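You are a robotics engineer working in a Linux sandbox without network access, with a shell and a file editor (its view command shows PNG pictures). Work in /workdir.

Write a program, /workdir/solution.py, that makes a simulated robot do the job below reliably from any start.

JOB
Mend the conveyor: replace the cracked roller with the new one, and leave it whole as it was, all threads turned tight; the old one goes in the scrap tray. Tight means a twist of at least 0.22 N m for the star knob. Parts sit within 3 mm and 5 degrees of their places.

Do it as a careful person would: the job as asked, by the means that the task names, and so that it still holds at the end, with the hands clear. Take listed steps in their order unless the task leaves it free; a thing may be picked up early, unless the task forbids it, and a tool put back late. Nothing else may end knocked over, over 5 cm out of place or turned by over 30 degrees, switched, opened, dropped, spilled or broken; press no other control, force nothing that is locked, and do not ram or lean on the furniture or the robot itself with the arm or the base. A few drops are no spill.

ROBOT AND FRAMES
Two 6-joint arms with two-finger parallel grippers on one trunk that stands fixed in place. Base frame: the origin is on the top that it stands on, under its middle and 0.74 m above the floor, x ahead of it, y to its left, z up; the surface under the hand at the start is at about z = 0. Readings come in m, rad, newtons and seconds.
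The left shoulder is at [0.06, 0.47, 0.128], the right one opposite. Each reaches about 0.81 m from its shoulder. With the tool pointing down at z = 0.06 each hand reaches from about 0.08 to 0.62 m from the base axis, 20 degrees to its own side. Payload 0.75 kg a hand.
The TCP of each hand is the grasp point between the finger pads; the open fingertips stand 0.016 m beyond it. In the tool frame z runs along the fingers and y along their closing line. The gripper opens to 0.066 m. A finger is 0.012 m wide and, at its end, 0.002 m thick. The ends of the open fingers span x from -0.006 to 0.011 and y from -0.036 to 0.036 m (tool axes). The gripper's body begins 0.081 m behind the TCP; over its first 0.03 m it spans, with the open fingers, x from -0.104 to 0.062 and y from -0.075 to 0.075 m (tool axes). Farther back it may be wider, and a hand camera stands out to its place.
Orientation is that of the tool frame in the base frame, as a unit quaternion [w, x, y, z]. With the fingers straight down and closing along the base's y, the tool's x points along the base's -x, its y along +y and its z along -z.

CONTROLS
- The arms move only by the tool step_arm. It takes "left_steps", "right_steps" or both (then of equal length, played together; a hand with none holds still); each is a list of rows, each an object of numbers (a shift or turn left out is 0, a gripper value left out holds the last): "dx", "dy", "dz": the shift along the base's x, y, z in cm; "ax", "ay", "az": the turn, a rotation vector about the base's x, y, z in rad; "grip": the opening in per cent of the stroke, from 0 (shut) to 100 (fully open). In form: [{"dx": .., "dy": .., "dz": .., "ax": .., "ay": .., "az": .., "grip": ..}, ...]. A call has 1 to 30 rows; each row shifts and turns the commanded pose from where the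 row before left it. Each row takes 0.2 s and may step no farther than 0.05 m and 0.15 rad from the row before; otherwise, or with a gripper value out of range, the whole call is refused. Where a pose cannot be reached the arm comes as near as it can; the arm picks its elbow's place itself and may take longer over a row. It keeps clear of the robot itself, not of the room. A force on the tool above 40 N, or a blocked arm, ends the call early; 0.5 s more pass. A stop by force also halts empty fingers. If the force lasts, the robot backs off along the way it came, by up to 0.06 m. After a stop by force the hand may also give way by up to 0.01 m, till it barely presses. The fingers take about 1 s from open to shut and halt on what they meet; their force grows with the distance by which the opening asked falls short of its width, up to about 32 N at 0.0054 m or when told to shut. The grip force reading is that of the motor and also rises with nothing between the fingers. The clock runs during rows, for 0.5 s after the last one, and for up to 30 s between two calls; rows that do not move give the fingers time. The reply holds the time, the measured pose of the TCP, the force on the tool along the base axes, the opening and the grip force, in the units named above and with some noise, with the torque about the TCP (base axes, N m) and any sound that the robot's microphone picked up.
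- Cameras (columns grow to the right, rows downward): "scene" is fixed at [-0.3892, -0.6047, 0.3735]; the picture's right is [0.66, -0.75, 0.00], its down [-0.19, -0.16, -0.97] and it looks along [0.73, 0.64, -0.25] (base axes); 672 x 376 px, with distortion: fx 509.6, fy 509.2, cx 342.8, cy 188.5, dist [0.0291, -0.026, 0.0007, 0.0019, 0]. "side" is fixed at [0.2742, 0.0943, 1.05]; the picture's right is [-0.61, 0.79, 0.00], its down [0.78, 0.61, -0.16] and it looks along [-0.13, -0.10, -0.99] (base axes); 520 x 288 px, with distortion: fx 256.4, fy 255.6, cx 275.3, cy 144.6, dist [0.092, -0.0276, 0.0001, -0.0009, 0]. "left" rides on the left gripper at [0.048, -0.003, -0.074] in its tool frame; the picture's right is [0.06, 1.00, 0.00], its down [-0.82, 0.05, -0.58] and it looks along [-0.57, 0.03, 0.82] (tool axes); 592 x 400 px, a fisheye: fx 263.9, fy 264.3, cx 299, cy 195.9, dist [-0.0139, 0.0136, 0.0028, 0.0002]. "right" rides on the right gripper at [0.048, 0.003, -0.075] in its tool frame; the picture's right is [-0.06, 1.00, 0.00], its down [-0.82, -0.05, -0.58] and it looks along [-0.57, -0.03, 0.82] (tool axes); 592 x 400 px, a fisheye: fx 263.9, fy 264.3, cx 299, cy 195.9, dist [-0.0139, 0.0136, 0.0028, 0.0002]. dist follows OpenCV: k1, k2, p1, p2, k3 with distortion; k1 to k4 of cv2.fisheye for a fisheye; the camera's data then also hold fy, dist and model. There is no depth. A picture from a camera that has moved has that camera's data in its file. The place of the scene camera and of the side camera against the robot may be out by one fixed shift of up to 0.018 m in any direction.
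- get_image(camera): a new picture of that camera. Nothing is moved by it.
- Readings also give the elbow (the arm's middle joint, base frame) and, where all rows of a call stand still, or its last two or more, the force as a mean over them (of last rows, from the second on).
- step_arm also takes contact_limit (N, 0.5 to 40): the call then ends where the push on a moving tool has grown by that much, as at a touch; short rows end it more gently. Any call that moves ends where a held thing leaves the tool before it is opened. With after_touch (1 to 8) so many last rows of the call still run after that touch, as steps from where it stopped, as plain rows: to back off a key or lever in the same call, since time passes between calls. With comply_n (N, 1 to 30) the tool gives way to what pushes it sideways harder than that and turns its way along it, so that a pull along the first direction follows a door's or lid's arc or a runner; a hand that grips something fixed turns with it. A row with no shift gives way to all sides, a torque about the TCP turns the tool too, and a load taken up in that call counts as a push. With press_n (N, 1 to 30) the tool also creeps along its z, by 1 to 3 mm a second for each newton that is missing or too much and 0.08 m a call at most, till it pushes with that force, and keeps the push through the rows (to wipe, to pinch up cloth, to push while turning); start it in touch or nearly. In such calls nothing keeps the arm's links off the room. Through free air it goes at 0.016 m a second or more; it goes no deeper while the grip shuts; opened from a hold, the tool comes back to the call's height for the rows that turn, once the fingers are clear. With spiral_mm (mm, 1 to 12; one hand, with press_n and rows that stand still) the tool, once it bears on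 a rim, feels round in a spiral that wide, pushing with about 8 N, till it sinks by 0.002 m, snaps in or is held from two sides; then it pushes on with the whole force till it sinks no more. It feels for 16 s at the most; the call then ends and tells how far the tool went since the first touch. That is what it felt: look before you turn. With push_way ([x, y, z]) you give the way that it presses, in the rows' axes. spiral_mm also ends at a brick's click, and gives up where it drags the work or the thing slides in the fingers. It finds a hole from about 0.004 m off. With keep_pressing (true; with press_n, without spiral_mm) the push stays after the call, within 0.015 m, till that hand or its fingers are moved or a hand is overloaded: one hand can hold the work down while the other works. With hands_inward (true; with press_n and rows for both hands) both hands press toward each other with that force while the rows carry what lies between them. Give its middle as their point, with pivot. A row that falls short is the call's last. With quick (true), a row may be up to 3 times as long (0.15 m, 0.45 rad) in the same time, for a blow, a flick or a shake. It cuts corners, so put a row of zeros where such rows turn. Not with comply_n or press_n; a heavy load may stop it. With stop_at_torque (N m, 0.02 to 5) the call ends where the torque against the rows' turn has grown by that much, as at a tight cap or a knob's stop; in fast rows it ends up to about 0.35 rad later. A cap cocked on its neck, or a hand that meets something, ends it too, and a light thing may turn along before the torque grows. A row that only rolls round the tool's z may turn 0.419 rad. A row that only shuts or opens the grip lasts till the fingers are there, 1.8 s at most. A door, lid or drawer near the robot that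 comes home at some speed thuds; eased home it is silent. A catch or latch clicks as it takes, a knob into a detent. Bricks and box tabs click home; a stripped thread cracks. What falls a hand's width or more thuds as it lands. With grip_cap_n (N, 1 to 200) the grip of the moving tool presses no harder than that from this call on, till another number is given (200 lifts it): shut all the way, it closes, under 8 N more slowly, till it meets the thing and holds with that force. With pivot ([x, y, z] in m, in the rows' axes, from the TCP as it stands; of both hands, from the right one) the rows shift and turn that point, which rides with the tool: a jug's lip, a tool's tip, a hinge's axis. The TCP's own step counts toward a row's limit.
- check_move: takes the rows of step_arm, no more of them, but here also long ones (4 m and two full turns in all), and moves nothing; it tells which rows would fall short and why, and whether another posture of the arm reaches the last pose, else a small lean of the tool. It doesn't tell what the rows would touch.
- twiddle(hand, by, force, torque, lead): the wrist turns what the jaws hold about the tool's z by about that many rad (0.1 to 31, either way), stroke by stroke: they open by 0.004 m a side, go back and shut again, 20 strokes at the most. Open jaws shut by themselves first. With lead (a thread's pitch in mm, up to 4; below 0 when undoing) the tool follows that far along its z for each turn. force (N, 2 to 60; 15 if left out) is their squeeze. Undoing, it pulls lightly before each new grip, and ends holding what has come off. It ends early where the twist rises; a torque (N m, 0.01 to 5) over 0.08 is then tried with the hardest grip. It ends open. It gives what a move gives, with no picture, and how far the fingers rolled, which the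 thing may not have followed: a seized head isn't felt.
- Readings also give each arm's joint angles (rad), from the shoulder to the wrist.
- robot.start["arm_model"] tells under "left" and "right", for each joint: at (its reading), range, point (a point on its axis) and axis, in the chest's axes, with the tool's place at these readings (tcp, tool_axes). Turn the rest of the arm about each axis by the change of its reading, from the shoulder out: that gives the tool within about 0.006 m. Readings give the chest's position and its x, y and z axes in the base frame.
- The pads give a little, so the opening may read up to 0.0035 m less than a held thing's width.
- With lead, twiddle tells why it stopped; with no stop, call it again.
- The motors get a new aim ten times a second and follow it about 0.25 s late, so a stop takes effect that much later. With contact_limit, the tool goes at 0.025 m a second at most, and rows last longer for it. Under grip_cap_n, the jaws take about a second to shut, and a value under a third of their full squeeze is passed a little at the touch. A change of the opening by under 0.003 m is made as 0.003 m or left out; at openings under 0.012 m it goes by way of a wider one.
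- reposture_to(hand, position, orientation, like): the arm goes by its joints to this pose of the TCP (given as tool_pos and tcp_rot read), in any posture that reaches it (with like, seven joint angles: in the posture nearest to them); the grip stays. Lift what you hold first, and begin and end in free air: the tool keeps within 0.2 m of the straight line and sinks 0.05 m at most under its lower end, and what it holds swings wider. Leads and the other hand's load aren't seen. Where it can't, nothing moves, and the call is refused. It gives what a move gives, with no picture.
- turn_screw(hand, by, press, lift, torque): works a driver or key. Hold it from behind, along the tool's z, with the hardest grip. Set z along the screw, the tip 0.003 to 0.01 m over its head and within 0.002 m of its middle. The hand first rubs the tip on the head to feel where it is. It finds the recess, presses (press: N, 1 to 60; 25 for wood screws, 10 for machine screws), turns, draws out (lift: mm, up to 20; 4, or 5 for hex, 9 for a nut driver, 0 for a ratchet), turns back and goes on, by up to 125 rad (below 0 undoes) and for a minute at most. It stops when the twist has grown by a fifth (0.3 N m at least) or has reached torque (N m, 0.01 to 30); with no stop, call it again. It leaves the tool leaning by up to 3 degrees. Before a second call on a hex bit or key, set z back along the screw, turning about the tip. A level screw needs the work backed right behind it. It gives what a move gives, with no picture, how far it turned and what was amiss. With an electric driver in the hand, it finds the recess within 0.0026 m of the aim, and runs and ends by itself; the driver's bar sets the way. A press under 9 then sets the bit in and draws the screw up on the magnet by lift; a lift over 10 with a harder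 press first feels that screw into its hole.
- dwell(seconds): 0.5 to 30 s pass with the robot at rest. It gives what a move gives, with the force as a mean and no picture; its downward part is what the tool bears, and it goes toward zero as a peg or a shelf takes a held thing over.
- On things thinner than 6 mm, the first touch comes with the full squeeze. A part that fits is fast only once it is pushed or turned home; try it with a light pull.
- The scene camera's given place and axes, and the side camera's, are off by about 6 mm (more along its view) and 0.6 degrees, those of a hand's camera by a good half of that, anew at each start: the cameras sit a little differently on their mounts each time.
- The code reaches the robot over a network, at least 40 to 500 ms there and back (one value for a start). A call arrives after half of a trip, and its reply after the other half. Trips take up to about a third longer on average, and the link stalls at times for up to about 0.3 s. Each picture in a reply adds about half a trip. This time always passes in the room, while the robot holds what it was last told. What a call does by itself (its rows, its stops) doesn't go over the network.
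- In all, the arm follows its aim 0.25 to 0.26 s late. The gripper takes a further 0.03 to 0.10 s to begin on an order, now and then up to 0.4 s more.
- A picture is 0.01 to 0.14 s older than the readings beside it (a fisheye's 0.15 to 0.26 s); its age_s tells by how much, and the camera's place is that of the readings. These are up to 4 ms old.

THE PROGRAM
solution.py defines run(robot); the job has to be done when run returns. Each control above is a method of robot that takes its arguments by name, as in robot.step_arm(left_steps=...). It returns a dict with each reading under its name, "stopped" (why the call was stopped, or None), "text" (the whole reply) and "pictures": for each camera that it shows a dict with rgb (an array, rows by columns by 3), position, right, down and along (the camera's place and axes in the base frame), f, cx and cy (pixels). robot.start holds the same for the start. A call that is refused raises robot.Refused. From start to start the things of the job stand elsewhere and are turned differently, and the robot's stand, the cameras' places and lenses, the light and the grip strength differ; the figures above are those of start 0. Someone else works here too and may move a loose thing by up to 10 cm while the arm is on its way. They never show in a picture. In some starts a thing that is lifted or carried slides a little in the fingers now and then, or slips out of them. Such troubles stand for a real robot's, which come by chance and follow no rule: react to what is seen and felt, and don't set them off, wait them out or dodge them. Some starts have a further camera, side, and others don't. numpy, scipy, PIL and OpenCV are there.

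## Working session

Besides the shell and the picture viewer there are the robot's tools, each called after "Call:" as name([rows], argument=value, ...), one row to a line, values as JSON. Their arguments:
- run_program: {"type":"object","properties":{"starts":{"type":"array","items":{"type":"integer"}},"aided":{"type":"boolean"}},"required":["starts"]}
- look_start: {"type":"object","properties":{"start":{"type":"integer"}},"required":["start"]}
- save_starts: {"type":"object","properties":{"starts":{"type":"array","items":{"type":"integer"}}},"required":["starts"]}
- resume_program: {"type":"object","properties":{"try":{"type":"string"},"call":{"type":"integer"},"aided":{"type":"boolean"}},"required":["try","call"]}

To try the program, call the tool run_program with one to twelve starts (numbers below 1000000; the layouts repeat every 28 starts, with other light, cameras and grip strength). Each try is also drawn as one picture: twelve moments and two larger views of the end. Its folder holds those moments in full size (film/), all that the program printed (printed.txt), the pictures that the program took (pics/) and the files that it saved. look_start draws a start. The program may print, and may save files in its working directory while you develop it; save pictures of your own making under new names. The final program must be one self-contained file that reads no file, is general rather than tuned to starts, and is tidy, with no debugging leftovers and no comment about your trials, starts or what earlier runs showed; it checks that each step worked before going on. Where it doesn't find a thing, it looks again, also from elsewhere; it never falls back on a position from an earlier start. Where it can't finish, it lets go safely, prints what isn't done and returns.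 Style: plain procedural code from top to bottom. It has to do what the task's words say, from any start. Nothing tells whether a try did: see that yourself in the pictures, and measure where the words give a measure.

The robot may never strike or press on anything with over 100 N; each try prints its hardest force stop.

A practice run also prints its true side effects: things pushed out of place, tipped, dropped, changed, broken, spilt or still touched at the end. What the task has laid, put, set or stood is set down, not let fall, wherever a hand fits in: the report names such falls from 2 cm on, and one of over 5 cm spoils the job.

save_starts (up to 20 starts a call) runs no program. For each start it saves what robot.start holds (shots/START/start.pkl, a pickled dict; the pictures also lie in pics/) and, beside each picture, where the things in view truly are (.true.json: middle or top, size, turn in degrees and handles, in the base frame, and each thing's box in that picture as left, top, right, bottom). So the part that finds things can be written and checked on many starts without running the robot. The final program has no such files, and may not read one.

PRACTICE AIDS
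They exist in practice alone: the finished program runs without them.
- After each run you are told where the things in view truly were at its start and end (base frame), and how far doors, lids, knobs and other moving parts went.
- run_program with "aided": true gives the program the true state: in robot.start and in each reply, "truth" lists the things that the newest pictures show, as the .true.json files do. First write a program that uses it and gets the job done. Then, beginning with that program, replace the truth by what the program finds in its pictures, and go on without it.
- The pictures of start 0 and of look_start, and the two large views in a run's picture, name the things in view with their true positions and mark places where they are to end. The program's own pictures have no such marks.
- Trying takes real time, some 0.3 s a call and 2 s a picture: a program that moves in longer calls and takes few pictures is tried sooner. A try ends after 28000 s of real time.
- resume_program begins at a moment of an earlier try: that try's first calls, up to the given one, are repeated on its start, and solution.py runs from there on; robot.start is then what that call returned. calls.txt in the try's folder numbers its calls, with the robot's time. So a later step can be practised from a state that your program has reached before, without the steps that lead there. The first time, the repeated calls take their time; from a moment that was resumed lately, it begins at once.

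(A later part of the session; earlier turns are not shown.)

```bash
cd /workdir && cat src/p4.py
```

```text
# ---------------------------------------------------------------- what is known of the things

TILTS = [(frame(R=turn([a, 0, 0]) @ turn([0, 0, flip])), .2 * abs(a))
         for a in np.radians([0, 7, -7, 14, -14, 21, -21]) for flip in (0, np.pi)]

# Of each kind: its solids and colour; the heights of its origin and of its face when it lies on the table;
# the yaws and twists to try when searching; the turns that leave it the same and the ways to hold it, each with a
# cost; its width in the jaws and the opening to take it; how it may shift in them; the height that clears its seat.
KINDS = {
    'knob': dict(
        solids=KNOB, colour=DARK, rest=0., face=.036, yaws=[0.], twists=np.radians([0, 18, 36, 54]),
        turns=[(level([0, 0, 0], a), 0) for a in np.arange(5) * 2 * np.pi / 5],
        holds=[(down([0, 0, KNOB_HEIGHT + .003], -1.03), 0)], width=.0305, opening=.046,
        shifts=[.003, .003, .003, .06, .06, .3], clear=.010, margin=.04),
    'guide': dict(
        solids=GUIDE, colour=BLUE, rest=0., face=.008, yaws=np.radians(np.arange(0, 180, 5)), twists=[0, np.pi],
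        turns=[(np.eye(4), 0)], holds=[(down([0, 0, .029], a), 0) for a in (0, np.pi)], width=.0034, opening=.022,
        shifts=[.004, .001, .002, .03, .05, .02], clear=.021, margin=.032),
    'roller': dict(
        solids=ROLLER, colour=WARM, rest=ROLLER_RADIUS, face=.02, yaws=np.radians(np.arange(0, 180, 10)), twists=[0],
        turns=TILTS, holds=[(down([x, 0, .007]), 4 * abs(x)) for x in (0, -.015, .015)], width=.031, opening=.043,
        shifts=[.005, .0015, .003, 1e-4, .06, .03], clear=.024, margin=.04),
    'tray': dict(solids=TRAY, colour=RED, rest=0., face=.02, yaws=np.radians(np.arange(0, 180, 10)), twists=[0]),
}

ROBOT = [rod([0, 0, 0], [0, 0, .095], .042), rod([0, 0, .09], [-.15, 0, .56], .02), box([-.26, -.08, .52], [-.06, .08, .7])] \
    + [s for y in (-.47, .47) for s in (rod([.06, y, 0], [.06, y, .025], .11), rod([.06, y, 0], [.06, y, .2], .062),
                                        box([-.15, y - .06, 0], [0, y + .06, .06]))]
TABLE = [box([-2, -2, -1], [2, 2, 0])]


def add_thing(name, kind, seat=None, **changes):
    """state is 'seated' (in the conveyor), 'held' or 'loose'; pose is where it was last seen."""
    thing = SimpleNamespace(**{**KINDS[kind], **changes}, name=name, kind=kind, seat=seat, place=None,
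                            state='loose' if seat is None else 'seated', pose=seat)
    thing.sought = changes.get('sought', thing.colour)
    job.things.append(thing)
    return thing


def conveyor_solids(but=None):
    return moved(job.conveyor, FRAME) \
        + [s for t in job.things if t.state == 'seated' and t is not but for s in moved(t.pose, t.solids)]


def obstacles(but=None):
    return ROBOT + conveyor_solids(but) + [s for t in job.things if t.state == 'loose' and t is not but
                                           and t.pose is not None for s in moved(t.pose, t.solids)]


def hand_points(gap):
    """Points on the outside of the hand, in the tool frame."""
    depths = np.linspace(-.017, .072, 13)
    marks = [-.017, .005, .028, .05, .072]
    fingers = [[np.interp(d, marks, xs), side * (gap / 2 + np.interp(d, marks, [.002, .012, .021, .025, .025])), -d]
               for d in depths for side in (-1, 1)
               for xs in ([-.004, -.01, -.018, -.028, -.02], [.01, .016, .024, .032, .025])]
    blocks = [([-.022, .025], np.linspace(-.078, .078, 7), [-.072, -.1]), ([.064], [-.012, .012], [-.07, -.09]),
              ([-.106, -.08, -.055], [-.028, 0, .028], [-.1, -.125, -.15]), ([-.035, .035], [-.035, .035], [-.15, -.2])]
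    return np.vstack([fingers] + [np.stack(np.meshgrid(*b), -1).reshape(-1, 3) for b in blocks])


def surface_points(thing):
    return outline(moved(frame([0, 0, -1]), thing.solids), .015)[0] + [0, 0, 1]


# ---------------------------------------------------------------- looking

def fit_in_room(pic, T, solids, others, spread, **options):
    """fit, with poses in the base frame."""
    C = inv(pic['frame'])
    T, count, share = fit(pic, C @ T, solids, moved(C, others), np.array(spread), **options)
    return pic['frame'] @ T, count, share


def locate_hand(arm, pic, but=None):
    """Corrects the arm's readings by the conveyor in its picture."""
    solids = moved(inv(job.conveyor), conveyor_solids(but))
    others = [s for t in job.things if t.state == 'held' for s in moved(pose(arm) @ t.in_hand, t.solids)]
    others += moved(but.pose, but.solids) if but and but.state != 'held' else []
    for spread, reaches in (([.004] * 3 + [.015] * 3, (12, 6, 3, 2)), ([.01] * 3 + [.04] * 3, (30, 15, 7, 3, 2))):
        T, count, share = fit_in_room(pic, job.conveyor, solids, others, spread, reaches=reaches,
                                      pivot=inv(arm.mount)[:3, 3], shades=[BLUE, WARM])
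        if count >= 30 and share > .55:
            take_error(arm, pic, T)
            note('locate', arm.name, count, round(share, 2), mm(arm.shift), deg(turn_of(arm.tilt)), 'at', mm(put(inv(job.conveyor), pose(arm)[:3, 3])))  # DEV
            return
        note('locate FAILED', count, round(share, 2))  # DEV
    raise Trouble('the conveyor is not seen where it should be')


def take_error(arm, pic, seen_at):
    pic['frame'] = job.conveyor @ inv(seen_at) @ pic['frame']
    true = pic['frame'] @ inv(arm.mount)
    arm.shift, arm.tilt = true[:3, 3] - pic['read'][:3, 3], true[:3, :3] @ pic['read'][:3, :3].T


def measure(pic, thing, T, shift=.006, twists=(0,)):
    """Fits a thing that lies near this pose. Gives its pose and how well it is seen, from 0 to 1."""
    middle = np.mean([F[:3, 3] for _, F, _, _ in thing.solids], 0)
    spread = [shift, shift, .004, .02, .02, .3 if thing.kind == 'knob' else .1]
    best = T, 0
    for twist in twists:
        start = T @ turned([0, 0, twist], middle * (thing.kind == 'guide') * 2)
        found, count, share = fit_in_room(pic, start, thing.solids, obstacles(thing), spread,
                                          pivot=put(inv(pic['frame']) @ start, middle))
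        best = max(best, (found, share * ramp(count, 8, 24)), key=lambda pair: pair[1])
    return best


def spot(pics, thing):
    """Searches these pictures for a loose thing, nearest to where it was first. Tells whether it was found."""
    local = put(inv(job.conveyor), np.dstack([GRID, 0 * GRID[..., 0]]))
    cost = np.where((abs(local[..., 1]) < .62) & (abs(local[..., 0]) < .42), 0., 9.)
    if thing.pose is not None:
        cost += np.minimum(length(GRID - thing.pose[:2, 3]), .25)
    guesses = []
    for pic in pics:
        view = table_view(pic, thing.face, obstacles(thing))[0]
        scores, yaws = match(view, thing.solids, {thing.colour: thing.sought}, thing.yaws)
        for _ in range(3):
            cell = np.unravel_index((scores - cost).argmax(), scores.shape)
            if scores[cell] > .2:
                guesses.append((scores[cell] - cost[cell], pic, level(np.r_[GRID[cell], thing.rest], yaws[cell])))
            scores[length(GRID - GRID[cell]) < .04] = 0
    for score, pic, T in sorted(guesses, key=lambda guess: -guess[0])[:5]:
        T, quality = measure(pic, thing, T, .01, thing.twists)
        note('spot', thing.name, round(score, 2), round(quality, 2), mm(T[:3, 3]), deg(heading(T)))  # DEV
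        if quality > .5:
            thing.pose = level(T[:3, 3], heading(T))
            return True
    return False


def look_round(arm, x=.17, y=.2):
    """Three pictures from above that cover the table on the arm's side and in the middle."""
    use(arm)
    jaws(arm, OPEN)
    pics = []
    for pitch in (.3, -.15, -.6):
        T = frame(R=turn([0, -pitch, 0])) @ down([0, 0, 0])
        T = frame(np.array([x, y * arm.side, .38]) - put(T, arm.mount[:3, 3])) @ T
        if pics:
            move(arm, T)
        else:
            travel(arm, T)
        pics.append(picture(arm))
    return pics


VIEWPOINTS = ((.17, .2), (.24, .08), (.12, .27))


def search(arm, thing):
    for x, y in VIEWPOINTS:
        if spot(look_round(arm, x, y), thing):
            return
    raise Trouble(f'the {thing.name} is not found')


def view_conveyor(arm):
    """Looks round until the conveyor is seen. Gives the pictures, the best of them and the conveyor's pose in it."""
    for x, y in VIEWPOINTS:
        pics, guesses, best = look_round(arm, x, y), [], (150, None, None)
        for pic in pics:
            scores, yaws = match(table_view(pic, .055)[0], WHOLE, {BLUE: BLUE, WARM: WARM}, np.radians(range(-90, 90, 6)))
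            cell = np.unravel_index(scores.argmax(), scores.shape)
            guesses.append((scores[cell], pic, level(np.r_[GRID[cell], 0], yaws[cell])))
        for score, pic, T in sorted(guesses, key=lambda guess: -guess[0])[:2]:
            T, count, share = fit_in_room(pic, T, WHOLE, [], [.015] * 3 + [.06] * 3, shades=[BLUE, WARM],
                                          reaches=(18, 9, 5, 3, 2))
            note('conveyor', arm.name, round(score, 2), count, round(share, 2), mm(T[:3, 3]), deg(turn_of(T[:3, :3])))  # DEV
            if score > .2 and share > .6 and count > best[0]:
                best = count, pic, T
        if best[1] is not None:
            return pics, best[1], best[2]
    raise Trouble('the conveyor is not found')


def cracked_slot(pics):
    """The slot whose roller is brown rather than yellow."""
    hues = []
    for y in SLOTS:
        P = put(job.conveyor, [[x, y + side, .059] for x in np.linspace(-.03, .03, 15) for side in (-.005, 0, .005)])
        rgb = []
        for pic in pics:
            uv = project(pic, put(inv(pic['frame']), P))
            rgb.append(sample(pic['image'], uv)[in_sight(pic, uv)])
        r, g, b = np.vstack(rgb).T
        warm = r > 1.2 * b + 5
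        hues.append(np.median((r - g)[warm] / (r - b)[warm]) if warm.sum() > 15 else np.nan)
    note('hues', np.round(hues, 2))  # DEV
    if np.isnan(hues).any() or np.diff(np.sort(hues))[-1] < .06:
        return None
    return SLOTS[np.argmax(hues)]


def survey():
    """Finds the conveyor, its cracked roller and the bare parts of the table. Gives the slot and the pictures."""
    views = [view_conveyor(arm) for arm in job.arms.values()]
    # The hands' places are read better than their tilts, so the conveyor is placed by where it sees them.
    read = np.array([pic['read'][:3, 3] for _, pic, _ in views])
    local = np.array([put(inv(T), pic['read'][:3, 3]) for _, pic, T in views])
    yaw = np.arctan2(*(read[0] - read[1])[1::-1]) - np.arctan2(*(local[0] - local[1])[1::-1])
    job.conveyor = level((read - put(level([0, 0, 0], yaw), local)).mean(0) * [1, 1, 0], yaw)
    pics, job.bare = [], np.zeros(GRID.shape[:2], bool)
    for arm, (more, best, T) in zip(job.arms.values(), views):
        take_error(arm, best, T)
        note('error', arm.name, mm(arm.shift), deg(turn_of(arm.tilt)), mm(job.conveyor[:3, 3]), deg(heading(job.conveyor)))  # DEV
        pics += [dict(pic, frame=corrected(arm, pic['read']) @ arm.mount) for pic in more]
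    for pic in pics:
        view, seen = table_view(pic, .008)
        job.bare |= seen & (cv2.blur(view[..., [BLUE, WARM, RED]].max(-1), (3, 3)) < .15)
    for x, y in VIEWPOINTS[1:]:
        if cracked_slot(pics) is None:
            pics += look_round(job.active, x, y)
    if cracked_slot(pics) is None:
        raise Trouble('no roller is seen to be cracked')
    return cracked_slot(pics), pics


# ---------------------------------------------------------------- planning the hands' ways

def held_thing():
    return next((t for t in job.things if t.state == 'held'), None)


def backed(T, distance):
    return T @ frame([0, 0, -distance])


def roll_at(arm, q):
    """The wrist's roll, clockwise from above, from the middle of its range."""
    T, J = forward(arm, q)
    return q[5] * np.sign(J[3:, 5] @ T[:3, 2])


def choose(arm, options, gap, thing):
    """The index of the best of (tool pose, cost): clear of things, within reach and with little turning."""
    poses = np.array([T for T, _ in options])
    P = np.einsum('nij,pj->npi', poses[:, :3, :3], hand_points(gap)) + poses[:, None, :3, 3]
    room = np.minimum(clearance(P, obstacles(thing)).min(1) - .002, P[..., 2].min(1) + .001)
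    costs = [cost + 25 * max(0, .004 - r) + 12 * max(0, stretch(arm, raised(T, .03)) - .58)
             + .004 * length(apart(pose(arm), T)[3:]) for (T, cost), r in zip(options, room)]
    for i in np.argsort(costs):
        if abs(joints_for(arm, poses[i])[5]) < ROLL_RANGE - .2:
            note('choose', i, 'of', len(options), 'room', mm(room[i]), 'stretch', mm(stretch(arm, poses[i])), 'lean', deg(poses[i][:2, 2]))  # DEV
            return i
    raise Trouble(f'no way is found to hold the {thing.name}')


def travel(arm, T):
    """Goes up, across and down to a pose, as low as keeps the hand and its load clear of everything."""
    thing, here = held_thing(), pose(arm)
    P = hand_points(arm.gap)
    if thing:
        P = np.vstack([P, put(thing.in_hand, surface_points(thing))])
    solids = obstacles(thing) + TABLE if job.conveyor is not None else ROBOT + TABLE
    ahead = max(here[0, 3], T[0, 3])
    best = None
    for height in np.arange(.06, .25, .015):
        A, B = (raised(F, max(0, height - F[2, 3])) for F in (here, T))
        detours = [[frame(np.r_[x, F[1:3, 3]], F[:3, :3])] for x in (ahead, ahead + .07) for F in (A, B)]
        for via in [[]] + detours:
            way = [A] + via + [B]
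            poses = [between(F, G, s) for F, G in zip(way, way[1:]) for s in np.linspace(0, 1, 12)]
            room = clearance(np.array([put(F, P) for F in poses]), solids).min()
            merit = min(room, .016) - .01 * height - .001 * len(via)
            if best is None or merit > best[0]:
                best = merit, way, room
            if room > .016:
                break
        if best[2] > .016:
            break
    note('travel', arm.name, 'room', mm(best[2]), [mm(F[:3, 3]) for F in best[1]])  # DEV
    for F in best[1] + [T]:
        d = apart(pose(arm), within_reach(arm, F))
        if length(d[:3]) > .005 or length(d[3:]) > .03:
            stopped = move(arm, F, step=.025 if thing else .035)
            check_hold(arm)
            if stopped:
                raise Trouble(f'the {arm.name} hand was stopped on its way')


def park(arm):
    travel(arm, down([.25, .38 * arm.side, .24]))


def use(arm):
    """Only one hand is over the work at a time."""
    if job.active is not arm:
        park(job.active)
        job.active = arm


def nearer_arm(poses):
    return min(job.arms.values(), key=lambda arm: max(length(T[:2, 3] - arm.shoulder[:2]) for T in poses))


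def choose_place(arm, thing):
    """Reserves a bare place on the table for a part, near its seat and with room round it for the hand."""
    solids = obstacles(thing) + [s for t in job.things if t.place is not None and t is not thing
                                 for s in moved(t.place, t.solids)]
    floor = np.dstack([GRID, 0 * GRID[..., 0]])
    local, reach = put(inv(job.conveyor), floor), length(GRID - arm.shoulder[:2])
< truncated lines 307-334 >
...f check_hold(arm):
    thing = held_thing()
    if thing and not holds(arm, thing):
        T = pose(arm) @ thing.in_hand
        thing.state, thing.pose = 'loose', level(np.r_[T[:2, 3], thing.rest], heading(T))
        raise Trouble(f'the {thing.name} has left the fingers')


def measure_held(arm, pic, thing):
    """Sees how the thing lies in the fingers."""
    T, best = inv(arm.mount) @ thing.in_hand, (None, 0, 0)
    middle = put(inv(arm.mount), [.003, 0, .01])
    for twist in (thing.twists if thing.kind == 'knob' else [0]):
        for reaches in ((8, 4, 2, 2), (24, 12, 6, 3, 2)):
            found = fit(pic, T @ level([0, 0, 0], twist), thing.solids, moved(inv(pic['frame']), obstacles(thing)),
                        np.array(thing.shifts) * (reaches[0] / 8) ** .5, middle, reaches)
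            best = max(best, found, key=lambda f: f[1])
            if found[2] > .5:
                break
    note('held', thing.name, best[1], round(best[2], 2), mm(apart(thing.in_hand, arm.mount @ (T if best[0] is None else best[0]))[:3]), deg(apart(thing.in_hand, arm.mount @ (T if best[0] is None else best[0]))[3:]))  # DEV
    if best[1] >= 15 and best[2] > .35:
        thing.in_hand = arm.mount @ best[0]


def plan_hold(arm, thing):
    """Chooses how to hold the thing where it lies; gives the tool's pose."""
    ways = [(S, H, a + b) for S, a in thing.turns for H, b in thing.holds]
    S, H, _ = ways[choose(arm, [(thing.pose @ S @ H, cost) for S, H, cost in ways], thing.opening, thing)]
    thing.turn, thing.in_hand = S, inv(H)
    return thing.pose @ S @ H


def find(arm, thing):
    """Brings the open hand over a loose thing and sees exactly where it is now."""
    jaws(arm, OPEN)
    for _ in range(5):
        before = thing.pose
        travel(arm, backed(plan_hold(arm, thing), .085))
        pic = picture(arm)
        T, quality = measure(pic, thing, before, twists=thing.twists if thing.kind == 'knob' else [0])
        note('look', thing.name, round(quality, 2), mm(apart(before, T)[:3]), deg(apart(before, T)[3:]), mm(T[2, 3]))  # DEV
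        if quality > .6:
            thing.pose = level(T[:3, 3], heading(T))
            return
        if not spot([pic], thing):
            search(arm, thing)
    raise Trouble(f'the {thing.name} is not seen clearly')


def grasp(arm, thing):
    """Takes a thing from its seat or from wherever it lies."""
    use(arm)
    if thing.state == 'loose':
        find(arm, thing)
    jaws(arm, thing.opening)
    T = plan_hold(arm, thing)
    travel(arm, backed(T, .045))
    pic = picture(arm)
    if thing.state == 'seated':
        locate_hand(arm, pic)
    else:
        T, quality = measure(pic, thing, thing.pose, .004)
        note('near', thing.name, round(quality, 2), mm(apart(thing.pose, T)[:3]), deg(apart(thing.pose, T)[3:]))  # DEV
        if quality < .45:
            raise Trouble(f'the {thing.name} is no longer where it was seen')
        thing.pose = level(T[:3, 3], heading(T))
    T = thing.pose @ thing.turn @ inv(thing.in_hand)
    settle(arm, backed(T, .027), .0015, 3)
    move(arm, T, step=.008, contact_limit=25)
    settle(arm, T, .0012, 3)
    if length(apart(pose(arm), T)[:3]) > .005:
        raise Trouble(f'the fingers do not get round the {thing.name}')
    thing.in_hand = inv(pose(arm)) @ thing.pose @ thing.turn
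    jaws(arm, max(0, thing.width - .01))
    note('grasped', thing.name, mm(arm.gap), job.reply[arm.name + '_grasp_force'])  # DEV
    if not holds(arm, thing):
        raise Trouble(f'the {thing.name} is not in the fingers')
    thing.state = 'held'
    lift(arm, thing.clear)


def lift(arm, height):
    move(arm, raised(pose(arm), height), touching=True, step=.008)
    check_hold(arm)


def lower(arm, T, beyond):
    """Steps down to a pose, and that far beyond it, until the load bears. Gives the height left above the pose."""
    aim, free = pose(arm)[2, 3] - T[2, 3], None
    while aim > -beyond:
        aim -= .004
        stopped = move(arm, raised(T, aim), touching=True, step=.005)
        check_hold(arm)
        left = pose(arm)[2, 3] - T[2, 3]
        free = arm.force[2] if free is None else min(free, arm.force[2])
        note('  lower', mm(aim), mm(apart(T, pose(arm))[:3]), arm.force)  # DEV
        if stopped or left - aim > .007 or (left - aim > .002 and arm.force[2] > free + 6):
            break
    return left


def let_go(arm, thing, state):
    relax(arm)
    thing.state, thing.pose = state, pose(arm) @ thing.in_hand
    jaws(arm, thing.opening)
    move(arm, backed(pose(arm), .045), touching=True, step=.012)


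def aim_load(arm, thing, target):
    """The pose to give the held thing at a target, among those that come to the same."""
    ways = [(target @ S @ inv(thing.in_hand), cost) for S, cost in thing.turns]
    return target @ thing.turns[choose(arm, ways, thing.opening, thing)][0]


def set_down(arm, thing, target):
    target = aim_load(arm, thing, target)
    travel(arm, raised(target, .045) @ inv(thing.in_hand))
    measure_held(arm, picture(arm), thing)
    settle(arm, raised(target, .013) @ inv(thing.in_hand), .003, 2)
    left = lower(arm, target @ inv(thing.in_hand), .02)
    note('laid', thing.name, mm(left))  # DEV
    let_go(arm, thing, 'loose')
    thing.pose = level(np.r_[thing.pose[:2, 3], target[2, 3]], heading(thing.pose))


def lay_aside(arm, thing):
    if thing.place is None:
        choose_place(arm, thing)
    set_down(arm, thing, thing.place)


def bring_home(arm, thing, target):
    """Lowers the held thing onto or into its seat; where it stays too high, tries a little to the side."""
    for x, y in ((0, 0), (0, 0), (.0015, 0), (-.0015, 0), (0, .002), (0, -.002)):
        aside = frame(job.conveyor[:3, :3] @ [x, y, 0]) @ target
        travel_near = raised(aside, thing.clear) @ inv(thing.in_hand)
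        settle(arm, travel_near, .002, 3)
        pic = picture(arm)
        locate_hand(arm, pic)
        measure_held(arm, pic, thing)
        T = aside @ inv(thing.in_hand)
        settle(arm, raised(T, thing.clear), .0006)
        left = lower(arm, T, .004)
        note('home', thing.name, mm(left), mm(apart(target, pose(arm) @ thing.in_hand)[:3]))  # DEV
        if left < .0028:
            return
        lift(arm, thing.clear - left)
    raise Trouble(f'the {thing.name} does not go into its seat')


def approach_seat(arm, thing, target):
    travel(arm, raised(target, thing.clear + .02) @ inv(thing.in_hand))
    pic = picture(arm)
    locate_hand(arm, pic)
    measure_held(arm, pic, thing)


def sits_home(arm, thing):
    """Looks whether a part that was let go sits in its seat."""
    jaws(arm, OPEN)
    pic = picture(arm)
    locate_hand(arm, pic, thing)
    T, quality = measure(pic, thing, thing.seat, .003, thing.twists if thing.kind == 'knob' else [0])
    off = apart(thing.seat, T)
    note('check', thing.name, round(quality, 2), mm(off[:3]), deg(off[3:]))  # DEV
    if quality > .45 and length(off[:2]) < .003 and abs(off[2]) < .003:
        thing.pose = thing.seat
        return True
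    thing.pose = T
    return False


# ---------------------------------------------------------------- the knobs

HALF_STROKE, THREAD_LENGTH = 2.8, .0065


def along_guide(arm, p):
    """Of the two tool poses here whose camera looks along the guide, the one wound back farther."""
    poses = [down(p, heading(job.conveyor) + a) for a in (-np.pi / 2, np.pi / 2)]
    rolls = [roll_at(arm, joints_for(arm, T)) for T in poses]
    return poses[np.argmin([r if abs(r) < ROLL_RANGE - .2 else 9 for r in rolls])]


def wind_to(arm, knob, roll):
    """Opens, rolls the wrist to this angle and centres the fingers on the knob's head."""
    play(arm, [grip_row(knob.opening)] + roll_rows(arm, roll - roll_at(arm, arm.q)))
    T = down(put(knob.pose, [0, 0, KNOB_HEIGHT + .003]), heading(pose(arm)) + np.pi)
    if pose(arm)[2, 3] > T[2, 3] + .015:
        settle(arm, raised(T, .02), .0015, 3)
        move(arm, T, step=.008, contact_limit=25)
    settle(arm, T, .0014, 3)
    if length(apart(pose(arm), T)[:3]) > .005:
        raise Trouble(f'the fingers do not get round the {knob.name}')
    jaws(arm, knob.width - .01)
    if not holds(arm, knob):
        raise Trouble(f'the {knob.name} is not in the fingers')


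def turn_knob(arm, knob, angle, step=.41, **options):
    """Turns the knob, clockwise above zero, and follows its height on the thread."""
    before = roll_at(arm, arm.q)
    stopped = play(arm, roll_rows(arm, angle, step), **options)
    rise = knob.pose[2, 3] - knob.seat[2, 3] - (roll_at(arm, arm.q) - before) * THREAD_PITCH / (2 * np.pi)
    knob.pose = raised(knob.seat, np.clip(rise, 0, THREAD_LENGTH))
    note('turned', round(roll_at(arm, arm.q) - before, 2), 'rise', mm(rise), mm(put(inv(knob.seat), pose(arm)[:3, 3])), 'gap', mm(arm.gap), 'twist', round(arm.twist, 2), arm.force)  # DEV
    return stopped


def reach_knob(arm, knob):
    use(arm)
    jaws(arm, OPEN)
    travel(arm, along_guide(arm, put(knob.seat, [0, 0, KNOB_HEIGHT + .05])))
    locate_hand(arm, picture(arm))


def unscrew(arm, knob):
    """Turns the knob until a light pull shows that it is free, and lifts it off."""
    reach_knob(arm, knob)
    for _ in range(12):
        wind_to(arm, knob, HALF_STROKE)
        turn_knob(arm, knob, -2 * HALF_STROKE)
        if knob.pose[2, 3] > knob.seat[2, 3] + THREAD_LENGTH - .0005:
            before = pose(arm)
            move(arm, raised(before, .004), touching=True)
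            note('pull', mm(pose(arm)[2, 3] - before[2, 3]), arm.force)  # DEV
            if pose(arm)[2, 3] > before[2, 3] + .0022:
                knob.state, knob.in_hand = 'held', inv(knob.holds[0][0])
                lift(arm, .014)
                return
            relax(arm)
    raise Trouble(f'the {knob.name} does not come off')


def screw_down(arm, knob):
    """Runs the gripped knob down its thread, slowly near the end, and tightens it."""
    for _ in range(14):
        room = HALF_STROKE - roll_at(arm, arm.q)
        if room < .8:
            wind_to(arm, knob, -HALF_STROKE)
            room = 2 * HALF_STROKE
        far = knob.pose[2, 3] - knob.seat[2, 3] - room * THREAD_PITCH / (2 * np.pi) > .001
        if turn_knob(arm, knob, room, .41 if far else .2, stop_at_torque=.13):
            if roll_at(arm, arm.q) > HALF_STROKE - .7:
                wind_to(arm, knob, 0.)
            for _ in range(14):
                turn_knob(arm, knob, .05)
                if arm.twist > KNOB_TWIST:
                    return
    raise Trouble(f'the {knob.name} does not get tight')


# ---------------------------------------------------------------- the steps of the job

def take_off(arm, thing):
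    if thing.state == 'loose':
        return find(arm, thing)
    if thing.kind == 'knob':
        unscrew(arm, thing)
    else:
        grasp(arm, thing)
    lay_aside(arm, thing)


def put_in(arm, thing):
    grasp(arm, thing)
    target = aim_load(arm, thing, thing.seat)
    approach_seat(arm, thing, target)
    bring_home(arm, thing, target)
    let_go(arm, thing, 'seated')
    if not sits_home(arm, thing):
        raise Trouble(f'the {thing.name} does not sit right')


def put_on_knob(arm, knob):
    if knob.state == 'seated':
        unscrew(arm, knob)
    else:
        grasp(arm, knob)
    start = raised(knob.seat, THREAD_LENGTH + .0005)
    T = along_guide(arm, put(start, [0, 0, KNOB_HEIGHT + .003]))
    target = level(start[:3, 3], heading(T @ knob.in_hand))
    approach_seat(arm, knob, target)
    target = level(start[:3, 3], heading(T @ knob.in_hand))
    bring_home(arm, knob, target)
    knob.state, knob.pose = 'seated', raised(knob.seat, THREAD_LENGTH)
    screw_down(arm, knob)
    jaws(arm, knob.opening)
    move(arm, raised(pose(arm), .045), touching=True, step=.012)
    travel(arm, along_guide(arm, put(knob.seat, [0, 0, KNOB_HEIGHT + .05])))
    if not sits_home(arm, knob):
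        raise Trouble(f'the {knob.name} is tight before it is down')


def scrap(arm, roller, tray):
    grasp(arm, roller)
    for _ in range(3):
        target = aim_load(arm, roller, raised(tray.pose, TRAY_FLOOR + ROLLER_RADIUS))
        travel(arm, raised(target, .11) @ inv(roller.in_hand))
        pic = picture(arm)
        T, quality = measure(pic, tray, tray.pose, .01)
        note('tray', round(quality, 2), mm(apart(tray.pose, T)[:3]), deg(apart(tray.pose, T)[3:]))  # DEV
        if quality > .5:
            tray.pose = level(T[:3, 3] * [1, 1, 0], heading(T))
            break
        spot([pic], tray)
    else:
        raise Trouble('the scrap tray is not seen where it was')
    set_down(arm, roller, raised(tray.pose, TRAY_FLOOR + ROLLER_RADIUS))


def free_hand(arm):
    """Lays down what the hand holds, opens it and draws it back."""
    thing = held_thing()
    if thing and holds(arm, thing):
        lift(arm, .03)
        lay_aside(arm, thing)
    else:
        check_hold(arm)
        jaws(arm, min(OPEN, arm.gap + .014))
        move(arm, backed(pose(arm), .05), touching=True, step=.012)


def persist(step, arm, *things):
    """Does a step, and begins it anew after a trouble."""
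    for _ in range(4):
        try:
            note('=====', step.__name__, things[0].name, arm.name)  # DEV
            return step(arm, *things)
        except Trouble as trouble:
            note('TROUBLE', trouble)  # DEV
            last = trouble
        try:
            free_hand(arm)
        except Trouble as trouble:
            note('TROUBLE', trouble)  # DEV
            last = trouble
    raise last


def run(robot):
    set_up(robot)
    job.conveyor, job.things, job.active = None, [], job.arms['right']
    slot, pics = survey()
    knobs = [add_thing(f'{name} knob', 'knob', job.conveyor @ knob_seat(side)) for name, side in (('near', -1), ('far', 1))]
    guides = [add_thing(f'{name} guide', 'guide', job.conveyor @ guide_seat(side)) for name, side in (('near', -1), ('far', 1))]
    rollers = {y: add_thing('roller', 'roller', job.conveyor @ roller_seat(y)) for y in SLOTS}
    old = rollers[slot]
    old.name = 'cracked roller'
    old.holds = [(frame([x, 0, 0], turn([0, b, 0])) @ down([0, 0, .007]), 2 * abs(x) + .1 * abs(b))
                 for x in (0, -.02, .02) for b in np.radians([0, 12, -12, 24, -24, 34, -34])]
    new, tray = add_thing('new roller', 'roller', sought=YELLOW), add_thing('scrap tray', 'tray')
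    new.seat = old.seat
    for thing in (new, tray):
        if not spot(pics, thing):
            raise Trouble(f'the {thing.name} is not found')
    fitter = nearer_arm([k.seat for k in knobs])
    for thing in guides + knobs:
        choose_place(fitter, thing)
    for thing in knobs + guides:
        persist(take_off, fitter, thing)
    persist(scrap, nearer_arm([tray.pose]), old, tray)
    persist(put_in, nearer_arm([new.pose, new.seat]), new)
    for guide in guides[::-1]:
        persist(put_in, fitter, guide)
    for knob in knobs[::-1]:
        persist(put_on_knob, fitter, knob)
    park(job.active)
```

```bash
cd /workdir && cat src/devlib.py && cat src/x2.py && cat off.py && cat t10.py && cat sh.py
```

```text
# ---- development only
import pickle as _pk, glob as _glob, os as _os, time as _time
from PIL import Image as _Im
RESUME=None
_out=[]
def note(*a):
    if not _out: _out.append(open('o.txt','w'))
    print(len(getattr(job.robot,'calls',[])),round(job.reply['time'],1),*a,file=_out[0],flush=True)
def mm(v): return np.round(np.array(v)*1000,1).tolist()
def deg(v): return np.round(np.degrees(v),1).tolist()
_kept=[]
def keep(arm,pic):
    _kept.append(dict(call=len(job.robot.calls),file=job.robot.calls[-1][3][arm.name],hand=arm.name,frame=pic['frame'],mount=arm.mount,gap=arm.gap,read=arm.read,q=arm.q))
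    pic['kept']=_kept[-1]
class _Rec:
    def __init__(s,robot):
        s.robot=robot;s.Refused=robot.Refused;s.calls=[];s.old=[];s.start=robot.start;s.t0=_time.time();s.truth=[]
        if RESUME:
            d=_pk.load(open(f'/workdir/runs/{RESUME[0]}/rec.pkl','rb'));s.start=d['start'];s.old=d['calls'][:RESUME[1]]
    def __getattr__(s,name):
        def call(**kw):
            k=len(s.calls)
            if k<len(s.old):
                n,okw,r,files=s.old[k];assert n==name,(k,n,name)
                s.calls.append((n,okw,r,files))
                if isinstance(r,str): raise s.Refused(r)
                r=dict(r);r['pictures']={c:dict(p,rgb=np.array(_Im.open(files[c]).convert('RGB'))) for c,p in r.get('pictures',{}).items()}
                s.truth=r.get('truth',s.truth)
                return r
            try: r=getattr(s.robot,name)(**kw)
            except s.Refused as e:
                s.calls.append((name,kw,str(e),{}));raise
            files={c:_os.path.abspath(max(_glob.glob(f'pics/*_{c}.png'),key=lambda f:int(f[5:].split('_')[0]))) for c in r.get('pictures',{})}
            s.calls.append((name,kw,dict(r,pictures={c:{a:b for a,b in p.items() if a!='rgb'} for c,p in r.get('pictures',{}).items()}),files))
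            s.truth=r.get('truth',s.truth)
            if 'sound' in r.get('text','') or 'heard' in r.get('text',''): note('SOUND',[l for l in r['text'].split('\n') if 'sound' in l or 'heard' in l])
            return r
        return call
_run=run
def run(robot):
    r=_Rec(robot)
    try: _run(r)
    finally:
        _pk.dump(dict(start=r.start,calls=r.calls,kept=_kept),open('rec.pkl','wb'))
        print('real',round(_time.time()-r.t0),'cpu',round(_time.process_time()),'pics',sum(len(c[3]) for c in r.calls))

def sync(arm):
    q=np.insert(arm.q,2,0.)
    T=forward(arm,arm.q+arm.sag)[0]
    x,y,z,w=Rotation.from_matrix(T[:3,:3]).as_quat()
    before=arm.q;t=job.reply['time']
    r=job.robot.reposture_to(hand=arm.name,position=T[:3,3].tolist(),orientation=[w,x,y,z],like=q.tolist())
    take_readings(r);arm.aim=before+arm.sag
    note('sync',round(r['time']-t,1),np.round((arm.q-before)*1e3,1),r['text'].split('\n')[-2:])
def show(arm,s): note(s,'aim-q',np.round((arm.aim-arm.q)*1e3).astype(int),'sag',np.round(arm.sag*1e3).astype(int),'play',np.round(arm.play*1e3).astype(int),mm(arm.read[:3,3]),round(arm.q[5],2),arm.force)
def run(robot):
    set_up(robot)
    L,R=job.arms['left'],job.arms['right']
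    sync(R);sync(L)
    move(L,down([.25,.38,.24]))
    for p in ([.35,-.02,.17],[.16,-.02,.17],[.05,-.2,.1]):
        T=down(p,0)
        move(R,raised(T,.05));show(R,'above')
        settle(R,T);show(R,'settled')
        relax(R);show(R,'relaxed')
        for a in (2.8,0,-2.8,0,2.8,-2.8,2.8,0):
            T0,J=forward(R,R.aim);sg=np.sign(J[3:,5]@T0[:3,2])
            play(R,roll_rows(R,(a-R.aim[5])*sg));show(R,'rolled')
        # decaying swing
        for rep in range(2):
            base=R.aim.copy();rows=[];A=forward(R,base)[0]
            for k,s in enumerate([2,-1.7,1.45,-1.2,1,-.8,.6,0]):
                B=forward(R,base+s*PLAY*(1 if rep else -1))[0];rows+=[row(apart(A,B)),row(np.zeros(6))];A=B
            play(R,rows);show(R,'swung')
        robot.dwell(seconds=5);play(R,[row(np.zeros(6))]);show(R,'dwelt')
        sync(R);show(R,'synced')
        move(R,raised(T,.06))
"""offline access to the pictures that a run kept"""
import pickle,dev,numpy as np
from PIL import Image
for _f in ('p1','p2','p3','p4'): exec(open(f'/workdir/src/{_f}.py').read())
def mm(v): return np.round(np.array(v)*1000,1).tolist()
def deg(v): return np.round(np.degrees(v),1).tolist()
def rec(run): return pickle.load(open(f'/workdir/runs/{run}/rec.pkl','rb'))
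def kpic(d,k):
    K=d['kept'][k];r=d['calls'][K['call']-1][2]
    pic=prepare(dict(r['pictures'][K['hand']],rgb=np.array(Image.open(K['file']).convert('RGB'))),K['mount'],K['gap'])
    pic['frame']=K['frame'];pic['read']=K['read'];pic['K']=K;pic['truth']=r.get('truth');return pic
def draw(pic,s=1):
    im=pic['rgb'].copy();m=pic['sight']==0;im[m]=im[m]//2+np.array([0,40,0],np.uint8)
    im=cv2.resize(im,None,fx=s,fy=s,interpolation=cv2.INTER_CUBIC)
    D=pic.get('debug')
    if D:
        for a,g in zip(D['uv'],D['met']): cv2.circle(im,tuple(np.round((a+.5)*s-.5).astype(int)),1,(0,255,0) if g else (255,0,0),-1)
    return im
def at_call(d,c): return kpic(d,[i for i,K in enumerate(d['kept']) if K['call']==c][0])
exec(open('off.py').read())
import sys,glob,time
def note(*a): print('   ',*a) if V else 0
V='-v' in sys.argv
runs=[a for a in sys.argv[1:] if a!='-v']
if len(runs)==1 and '_' not in runs[0]: runs=sorted(f[5:] for f in glob.glob(f'runs/{runs[0]}_*'))
ims=[]
for run in runs:
    d=rec(run);t=time.time()
    set_up(SimpleNamespace(start=d['start']));job.conveyor=None;job.things=[];job.active=job.arms['right']
    allp=[kpic(d,k) for k in range(6)]
    def look_round(arm,x,y): return [p for p in allp if p['K']['hand']==arm.name]
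    try: slot,pics=survey()
    except Trouble as e: print(run,e);continue
    knobs = [add_thing(f'{name} knob', 'knob', job.conveyor @ knob_seat(side)) for name, side in (('near', -1), ('far', 1))]
    guides = [add_thing(f'{name} guide', 'guide', job.conveyor @ guide_seat(side)) for name, side in (('near', -1), ('far', 1))]
    rollers = {y: add_thing('roller', 'roller', job.conveyor @ roller_seat(y)) for y in SLOTS}
    new, tray = add_thing('new roller', 'roller', sought=YELLOW), add_thing('scrap tray', 'tray')
    f=[spot(pics,x) for x in(new,tray)]
    tr={}
    for c in d['calls'][:20]:
        for x in c[2].get('truth',[]): tr.setdefault(x['name'],x)
    def err(x): return mm(x.pose[:3,3]-tr[x.name]['centre']) if x.pose is not None and x.name in tr else None
    C=np.array(tr['cracked roller']['centre'])+[0,.03,-.046] if tr else np.zeros(3)
    fitter = nearer_arm([k.seat for k in knobs])
    for x in guides+knobs: choose_place(fitter,x)
    print(run,slot,'conv',mm(job.conveyor[:2,3]-C[:2]),deg(heading(job.conveyor)),'new',err(new),'tray',err(tray),fitter.name,[mm(a.shift) for a in job.arms.values()],round(time.time()-t,1))
    fl=np.dstack([GRID,0*GRID[...,0]+.003]);im=np.repeat(job.bare[...,None],3,2).astype(np.uint8)*120+40
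    im[np.minimum(clearance(fl,obstacles()),clearance(fl+[0,0,.013],obstacles()))<.001]=(255,200,0)
    for x in guides+knobs: im[clearance(fl,moved(x.place,x.solids))<.001]=(0,0,255)
    im=np.ascontiguousarray(im[::-1,::-1]);cv2.putText(im,run,(5,15),0,.5,(255,255,255));ims.append(im)
while len(ims)%4: ims.append(ims[0]*0)
Image.fromarray(np.vstack([np.hstack(ims[i:i+4]) for i in range(0,len(ims),4)])).save('v/places.png')
import pickle,sys,numpy as np
d=pickle.load(open(f'runs/{sys.argv[1]}/rec.pkl','rb'));h=sys.argv[2]
for k in range(int(sys.argv[3]),int(sys.argv[4])+1):
    n,kw,r,f=d['calls'][k-1]
    if isinstance(r,str): print(k,n,r);continue
    if 'time' not in r: print(k,n,[v.split('/')[-1] for v in f.values()]);continue
    rows=kw.get(h+'_steps',[])
    S=[round(sum(x.get(a,0) for x in rows),2) for a in('dx','dy','dz','ax','ay','az')]
    print(k,n[:4],len(rows),S,round(r['time'],1),r[h+'_tool_pos'],np.round(np.array(r[h+'_joint angles'])[[0,1,3,4,5,6]],2).tolist(),r[h+'_contact_force'],r[h+'_ft_torque'],r[h+'_finger_gap'],'STOP' if r['stopped'] else '',[v.split('/')[-1] for v in f.values()] or '')
```

```bash
cd /workdir && sed -n 300,340p src/p4.py && cat tab2.py && python3 tab2.py && ls runs | tail -20 && cat dev.py mont.py
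```

```text
def choose_place(arm, thing):
    """Reserves a bare place on the table for a part, near its seat and with room round it for the hand."""
    solids = obstacles(thing) + [s for t in job.things if t.place is not None and t is not thing
                                 for s in moved(t.place, t.solids)]
    floor = np.dstack([GRID, 0 * GRID[..., 0]])
    local, reach = put(inv(job.conveyor), floor), length(GRID - arm.shoulder[:2])
    free = job.bare & (local[..., 0] > -.37) & (local[..., 0] < .12) & (abs(local[..., 1]) < .55)
    free &= np.minimum(clearance(floor + [0, 0, .003], solids), clearance(floor + [0, 0, .018], solids)) > .001
    free = cv2.distanceTransform(free.astype(np.uint8), cv2.DIST_L2, 5) * CELL
    cells = np.argwhere((free > .02) & (reach > .2) & (reach < .56))
    at = floor[tuple(cells.T)]
    above = np.min([clearance(at + [0, 0, z], solids) - r for z, r in ((.12, .04), (.17, .09), (.27, .09))], 0)
    cost = .03 * length(at - thing.seat[:3, 3]) + .2 * np.maximum(abs(reach[tuple(cells.T)] - .38) - .12, 0)
    options = []
    for yaw in (0, np.pi / 6, -np.pi / 6, np.pi / 2) if thing.kind == 'guide' else (0,):
        start = level([0, 0, thing.rest], heading(thing.seat) + yaw)
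        offsets = np.unique(np.round(put(start, surface_points(thing))[:, :2] / CELL).astype(int), axis=0)
        index = np.clip(cells[:, None] + offsets, 0, np.array(free.shape) - 1)
        room = np.minimum(free[index[..., 0], index[..., 1]].min(1), above)
        merit = np.minimum(room, thing.margin) - cost - .004 * abs(yaw)
        options.append((merit.max(), room[merit.argmax()], frame(at[merit.argmax()]) @ start))
    _, room, thing.place = max(options, key=lambda option: option[0])
    note('place', thing.name, mm(thing.place[:2, 3]), deg(heading(thing.place)), 'room', mm(room))  # DEV
    if room < .01:
        raise Trouble(f'there is no room to lay the {thing.name}')


# ---------------------------------------------------------------- taking and laying

def holds(arm, thing):
    return max(.0015, thing.width - .006) < arm.gap < thing.width + .006


def check_hold(arm):
    thing = held_thing()
    if thing and not holds(arm, thing):
        T = pose(arm) @ thing.in_hand
        thing.state, thing.pose = 'loose', level(np.r_[T[:2, 3], thing.rest], heading(T))
        raise Trouble(f'the {thing.name} has left the fingers')

import json,glob,pickle,sys
import numpy as np
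for s in range(28):
    seen={}
    for c in ['side','scene','left','right']:
        try: d=json.load(open(f'shots/{s}/pics/000_{c}.true.json'))
        except: continue
        for t in d['things']:
            seen[(t['name'],tuple(t.get('centre',t.get('top'))))]=t
    st=pickle.load(open(f'shots/{s}/start.pkl','rb'))
    g=[t for k,t in seen.items() if k[0]=='side guide']
    c=np.mean([t['centre'] for t in g],0)
    def f(n):
        return [(t['centre'][:2],t['yaw']) for k,t in seen.items() if k[0]==n]
    print(s,'C',c[:2].round(3),g[0]['yaw'],'crk',np.round(np.array(f('cracked roller')[0][0])-c[:2],3),'new',f('new roller'),'tray',f('scrap tray'),'leaf',f('leaflet'), set(k[0] for k in seen)-{'side guide','cracked roller','new roller','scrap tray','leaflet','yellow roller','star knob','scrap'}, 'side' in st['pictures'])
0 C [ 0.23 -0.02] -90.0 crk [ 0.   -0.03] new [([0.205, -0.339], -60.0)] tray [([0.36, 0.293], -60.0)] leaf [([0.523, -0.06], -90.0)] set() True
1 C [ 0.28 -0.12] -90.0 crk [ 0.   -0.03] new [([0.416, -0.327], -156.0)] tray [([0.237, 0.168], -59.0)] leaf [([0.601, -0.091], -90.0)] set() True
2 C [ 0.23 -0.12] -90.0 crk [ 0.   -0.03] new [([0.373, -0.086], -171.0)] tray [([0.228, 0.159], -67.0)] leaf [([0.535, -0.214], -96.0)] set() True
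3 C [ 0.18 -0.07] -90.0 crk [ 0.   -0.03] new [([0.041, -0.256], -71.0)] tray [([0.24, 0.195], -70.0)] leaf [([0.444, -0.15], -104.0)] set() True
4 C [ 0.18 -0.02] -90.0 crk [ 0.   -0.03] new [([0.055, -0.194], 137.0)] tray [([0.246, 0.254], -97.0)] leaf [([0.467, -0.084], -93.0)] set() True
5 C [ 0.18 -0.12] -90.0 crk [ 0.   -0.03] new [([0.201, -0.29], -90.0)] tray [([0.242, 0.165], -100.0)] leaf [([0.43, -0.23], -91.0)] set() True
6 C [0.18 0.03] -90.0 crk [ 0.   -0.03] new [([0.242, -0.268], 58.0)] tray [([0.235, 0.351], -121.0)] leaf [([0.43, -0.06], -93.0)] set() True
7 C [0.18 0.08] -90.0 crk [ 0.   -0.03] new [([0.253, -0.111], 78.0)] tray [([0.267, 0.385], -113.0)] leaf [] set() True
8 C [0.28 0.08] -90.0 crk [ 0.   -0.03] new [([0.36, -0.102], -106.0)] tray [([0.25, 0.401], -97.0)] leaf [([0.548, 0.124], -91.0)] set() True
9 C [ 0.33 -0.07] -90.0 crk [ 0.   -0.03] new [([0.351, -0.376], -135.0)] tray [([0.28, 0.232], -86.0)] leaf [([0.607, -0.16], -84.0)] set() True
10 C [ 0.28 -0.07] -90.0 crk [ 0.   -0.03] new [([0.43, -0.138], -180.0)] tray [([0.343, 0.256], -99.0)] leaf [([0.59, -0.107], -87.0)] set() True
11 C [ 0.18 -0.02] -90.0 crk [ 0.   -0.03] new [([0.302, -0.07], 179.0)] tray [([0.268, 0.211], -117.0)] leaf [([0.446, -0.151], -93.0)] set() True
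12 C [ 0.33 -0.12] -90.0 crk [ 0.   -0.03] new [([0.483, -0.194], -3.0)] tray [([0.303, 0.165], -80.0)] leaf [([0.632, -0.198], -91.0)] set() True
13 C [ 0.28 -0.02] -90.0 crk [ 0.   -0.03] new [([0.299, -0.187], 75.0)] tray [([0.364, 0.227], -95.0)] leaf [([0.564, 0.004], -95.0)] set() True
14 C [0.23 0.03] -90.0 crk [ 0.   -0.03] new [([0.282, -0.156], 78.0)] tray [([0.399, 0.3], -60.0)] leaf [([0.504, -0.056], -93.0)] set() True
15 C [ 0.28 -0.02] -90.0 crk [ 0.   -0.03] new [([0.251, -0.319], 75.0)] tray [([0.31, 0.311], -56.0)] leaf [([0.547, -0.048], -91.0)] set() True
16 C [ 0.18 -0.07] -90.0 crk [ 0.   -0.03] new [([0.21, -0.415], -120.0)] tray [([0.168, 0.19], -91.0)] leaf [([0.452, -0.081], -88.0)] set() True
17 C [0.28 0.03] -90.0 crk [ 0.   -0.03] new [([0.374, -0.306], 46.0)] tray [([0.329, 0.35], -80.0)] leaf [([0.545, 0.044], -91.0)] set() True
18 C [ 0.28 -0.02] -90.0 crk [ 0.   -0.03] new [([0.106, -0.281], 122.0)] tray [([0.4, 0.228], -61.0)] leaf [([0.564, -0.163], -83.0)] set() True
19 C [0.28 0.03] -90.0 crk [ 0.   -0.03] new [([0.142, 0.013], 6.0)] tray [([0.345, 0.356], -62.0)] leaf [([0.571, 0.052], -84.0)] set() True
20 C [0.18 0.03] -90.0 crk [ 0.   -0.03] new [([0.186, -0.28], -65.0)] tray [([0.343, 0.298], -62.0)] leaf [([0.444, -0.074], -75.0)] set() True
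21 C [ 0.18 -0.12] -90.0 crk [ 0.   -0.03] new [([0.132, -0.273], -107.0)] tray [] leaf [([0.471, -0.157], -94.0)] set() True
22 C [0.23 0.03] -90.0 crk [ 0.   -0.03] new [([0.255, -0.327], 111.0)] tray [([0.259, 0.354], -65.0)] leaf [([0.476, -0.06], -93.0)] set() True
23 C [ 0.18 -0.02] -90.0 crk [ 0.   -0.03] new [([0.004, -0.199], 69.0)] tray [([0.137, 0.241], -59.0)] leaf [([0.45, -0.063], -90.0)] set() True
24 C [0.33 0.08] -90.0 crk [ 0.   -0.03] new [([0.164, -0.122], 92.0)] tray [([0.377, 0.334], -107.0)] leaf [([0.636, 0.076], -86.0)] set() True
25 C [ 0.33 -0.02] -90.0 crk [ 0.   -0.03] new [([0.119, -0.168], 13.0)] tray [([0.288, 0.217], -64.0)] leaf [([0.559, -0.132], -96.0)] set() True
26 C [0.33 0.08] -90.0 crk [ 0.   -0.03] new [([0.387, -0.23], 39.0)] tray [([0.388, 0.409], -120.0)] leaf [([0.566, -0.07], -88.0)] set() True
27 C [ 0.23 -0.12] -90.0 crk [ 0.   -0.03] new [([0.078, -0.142], -6.0)] tray [([0.417, 0.15], -101.0)] leaf [([0.471, -0.184], -94.0)] set() True
015_start0
016_start0
016_start1
016_start11
016_start12
016_start15
016_start16
016_start2
016_start21
016_start26
016_start3
016_start5
016_start7
017_start0
017_start13
017_start18
017_start7
018_start0
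018_start13
018_start9
"""offline helpers"""
import json, numpy as np, cv2, pickle
from PIL import Image
def loadpic(f):
    f=f.replace('.png','').replace('.json','')
    d=json.load(open(f+'.json'))
    for k in ('position','right','down','along','dist'): d[k]=np.array(d[k],float)
    d['rgb']=np.array(Image.open(f+'.png').convert('RGB'))
    return d
def zoom(img,box,s):
    x0,y0,x1,y1=box
    return cv2.resize(img[y0:y1,x0:x1],None,fx=s,fy=s,interpolation=cv2.INTER_CUBIC)
def gam(img,g=0.6): return (255*(img/255.)**g).astype(np.uint8)
def save(f,img): Image.fromarray(img).save(f)
def grid(ims,cols):
    h=max(i.shape[0] for i in ims);w=max(i.shape[1] for i in ims)
    W=np.zeros((h*((len(ims)+cols-1)//cols),w*cols,3),np.uint8)
    for k,i in enumerate(ims): W[h*(k//cols):h*(k//cols)+i.shape[0],w*(k%cols):w*(k%cols)+i.shape[1]]=i
    return W
def ticks(img,box,s,st=20):
    z=zoom(img,box,s).copy()
    for x in range((box[0]//st+1)*st,box[2],st):
        X=int((x-box[0]+.5)*s); cv2.line(z,(X,0),(X,8),(255,0,0),1); cv2.putText(z,str(x),(X-10,20),0,.4,(255,0,0),1)
    for y in range((box[1]//st+1)*st,box[3],st):
        Y=int((y-box[1]+.5)*s); cv2.line(z,(0,Y),(8,Y),(255,0,0),1); cv2.putText(z,str(y),(10,Y+4),0,.4,(255,0,0),1)
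    return z
import sys
from PIL import Image, ImageDraw
import os
def mont(files,out,cols=2,scale=1.0,crop=None):
    ims=[]
    for f in files:
        im=Image.open(f).convert('RGB')
        if crop: im=im.crop(crop)
        im=im.resize((int(im.width*scale),int(im.height*scale)),Image.LANCZOS)
        ImageDraw.Draw(im).text((4,4),os.path.basename(f),fill=(255,0,0))
        ims.append(im)
    w=max(i.width for i in ims);h=max(i.height for i in ims)
    W=Image.new('RGB',(w*cols,h*((len(ims)+cols-1)//cols)))
    for i,im in enumerate(ims): W.paste(im,(w*(i%cols),h*(i//cols)))
    W.save(out)
if __name__=='__main__':
    mont(sys.argv[4:],sys.argv[1],int(sys.argv[2]),float(sys.argv[3]))
```

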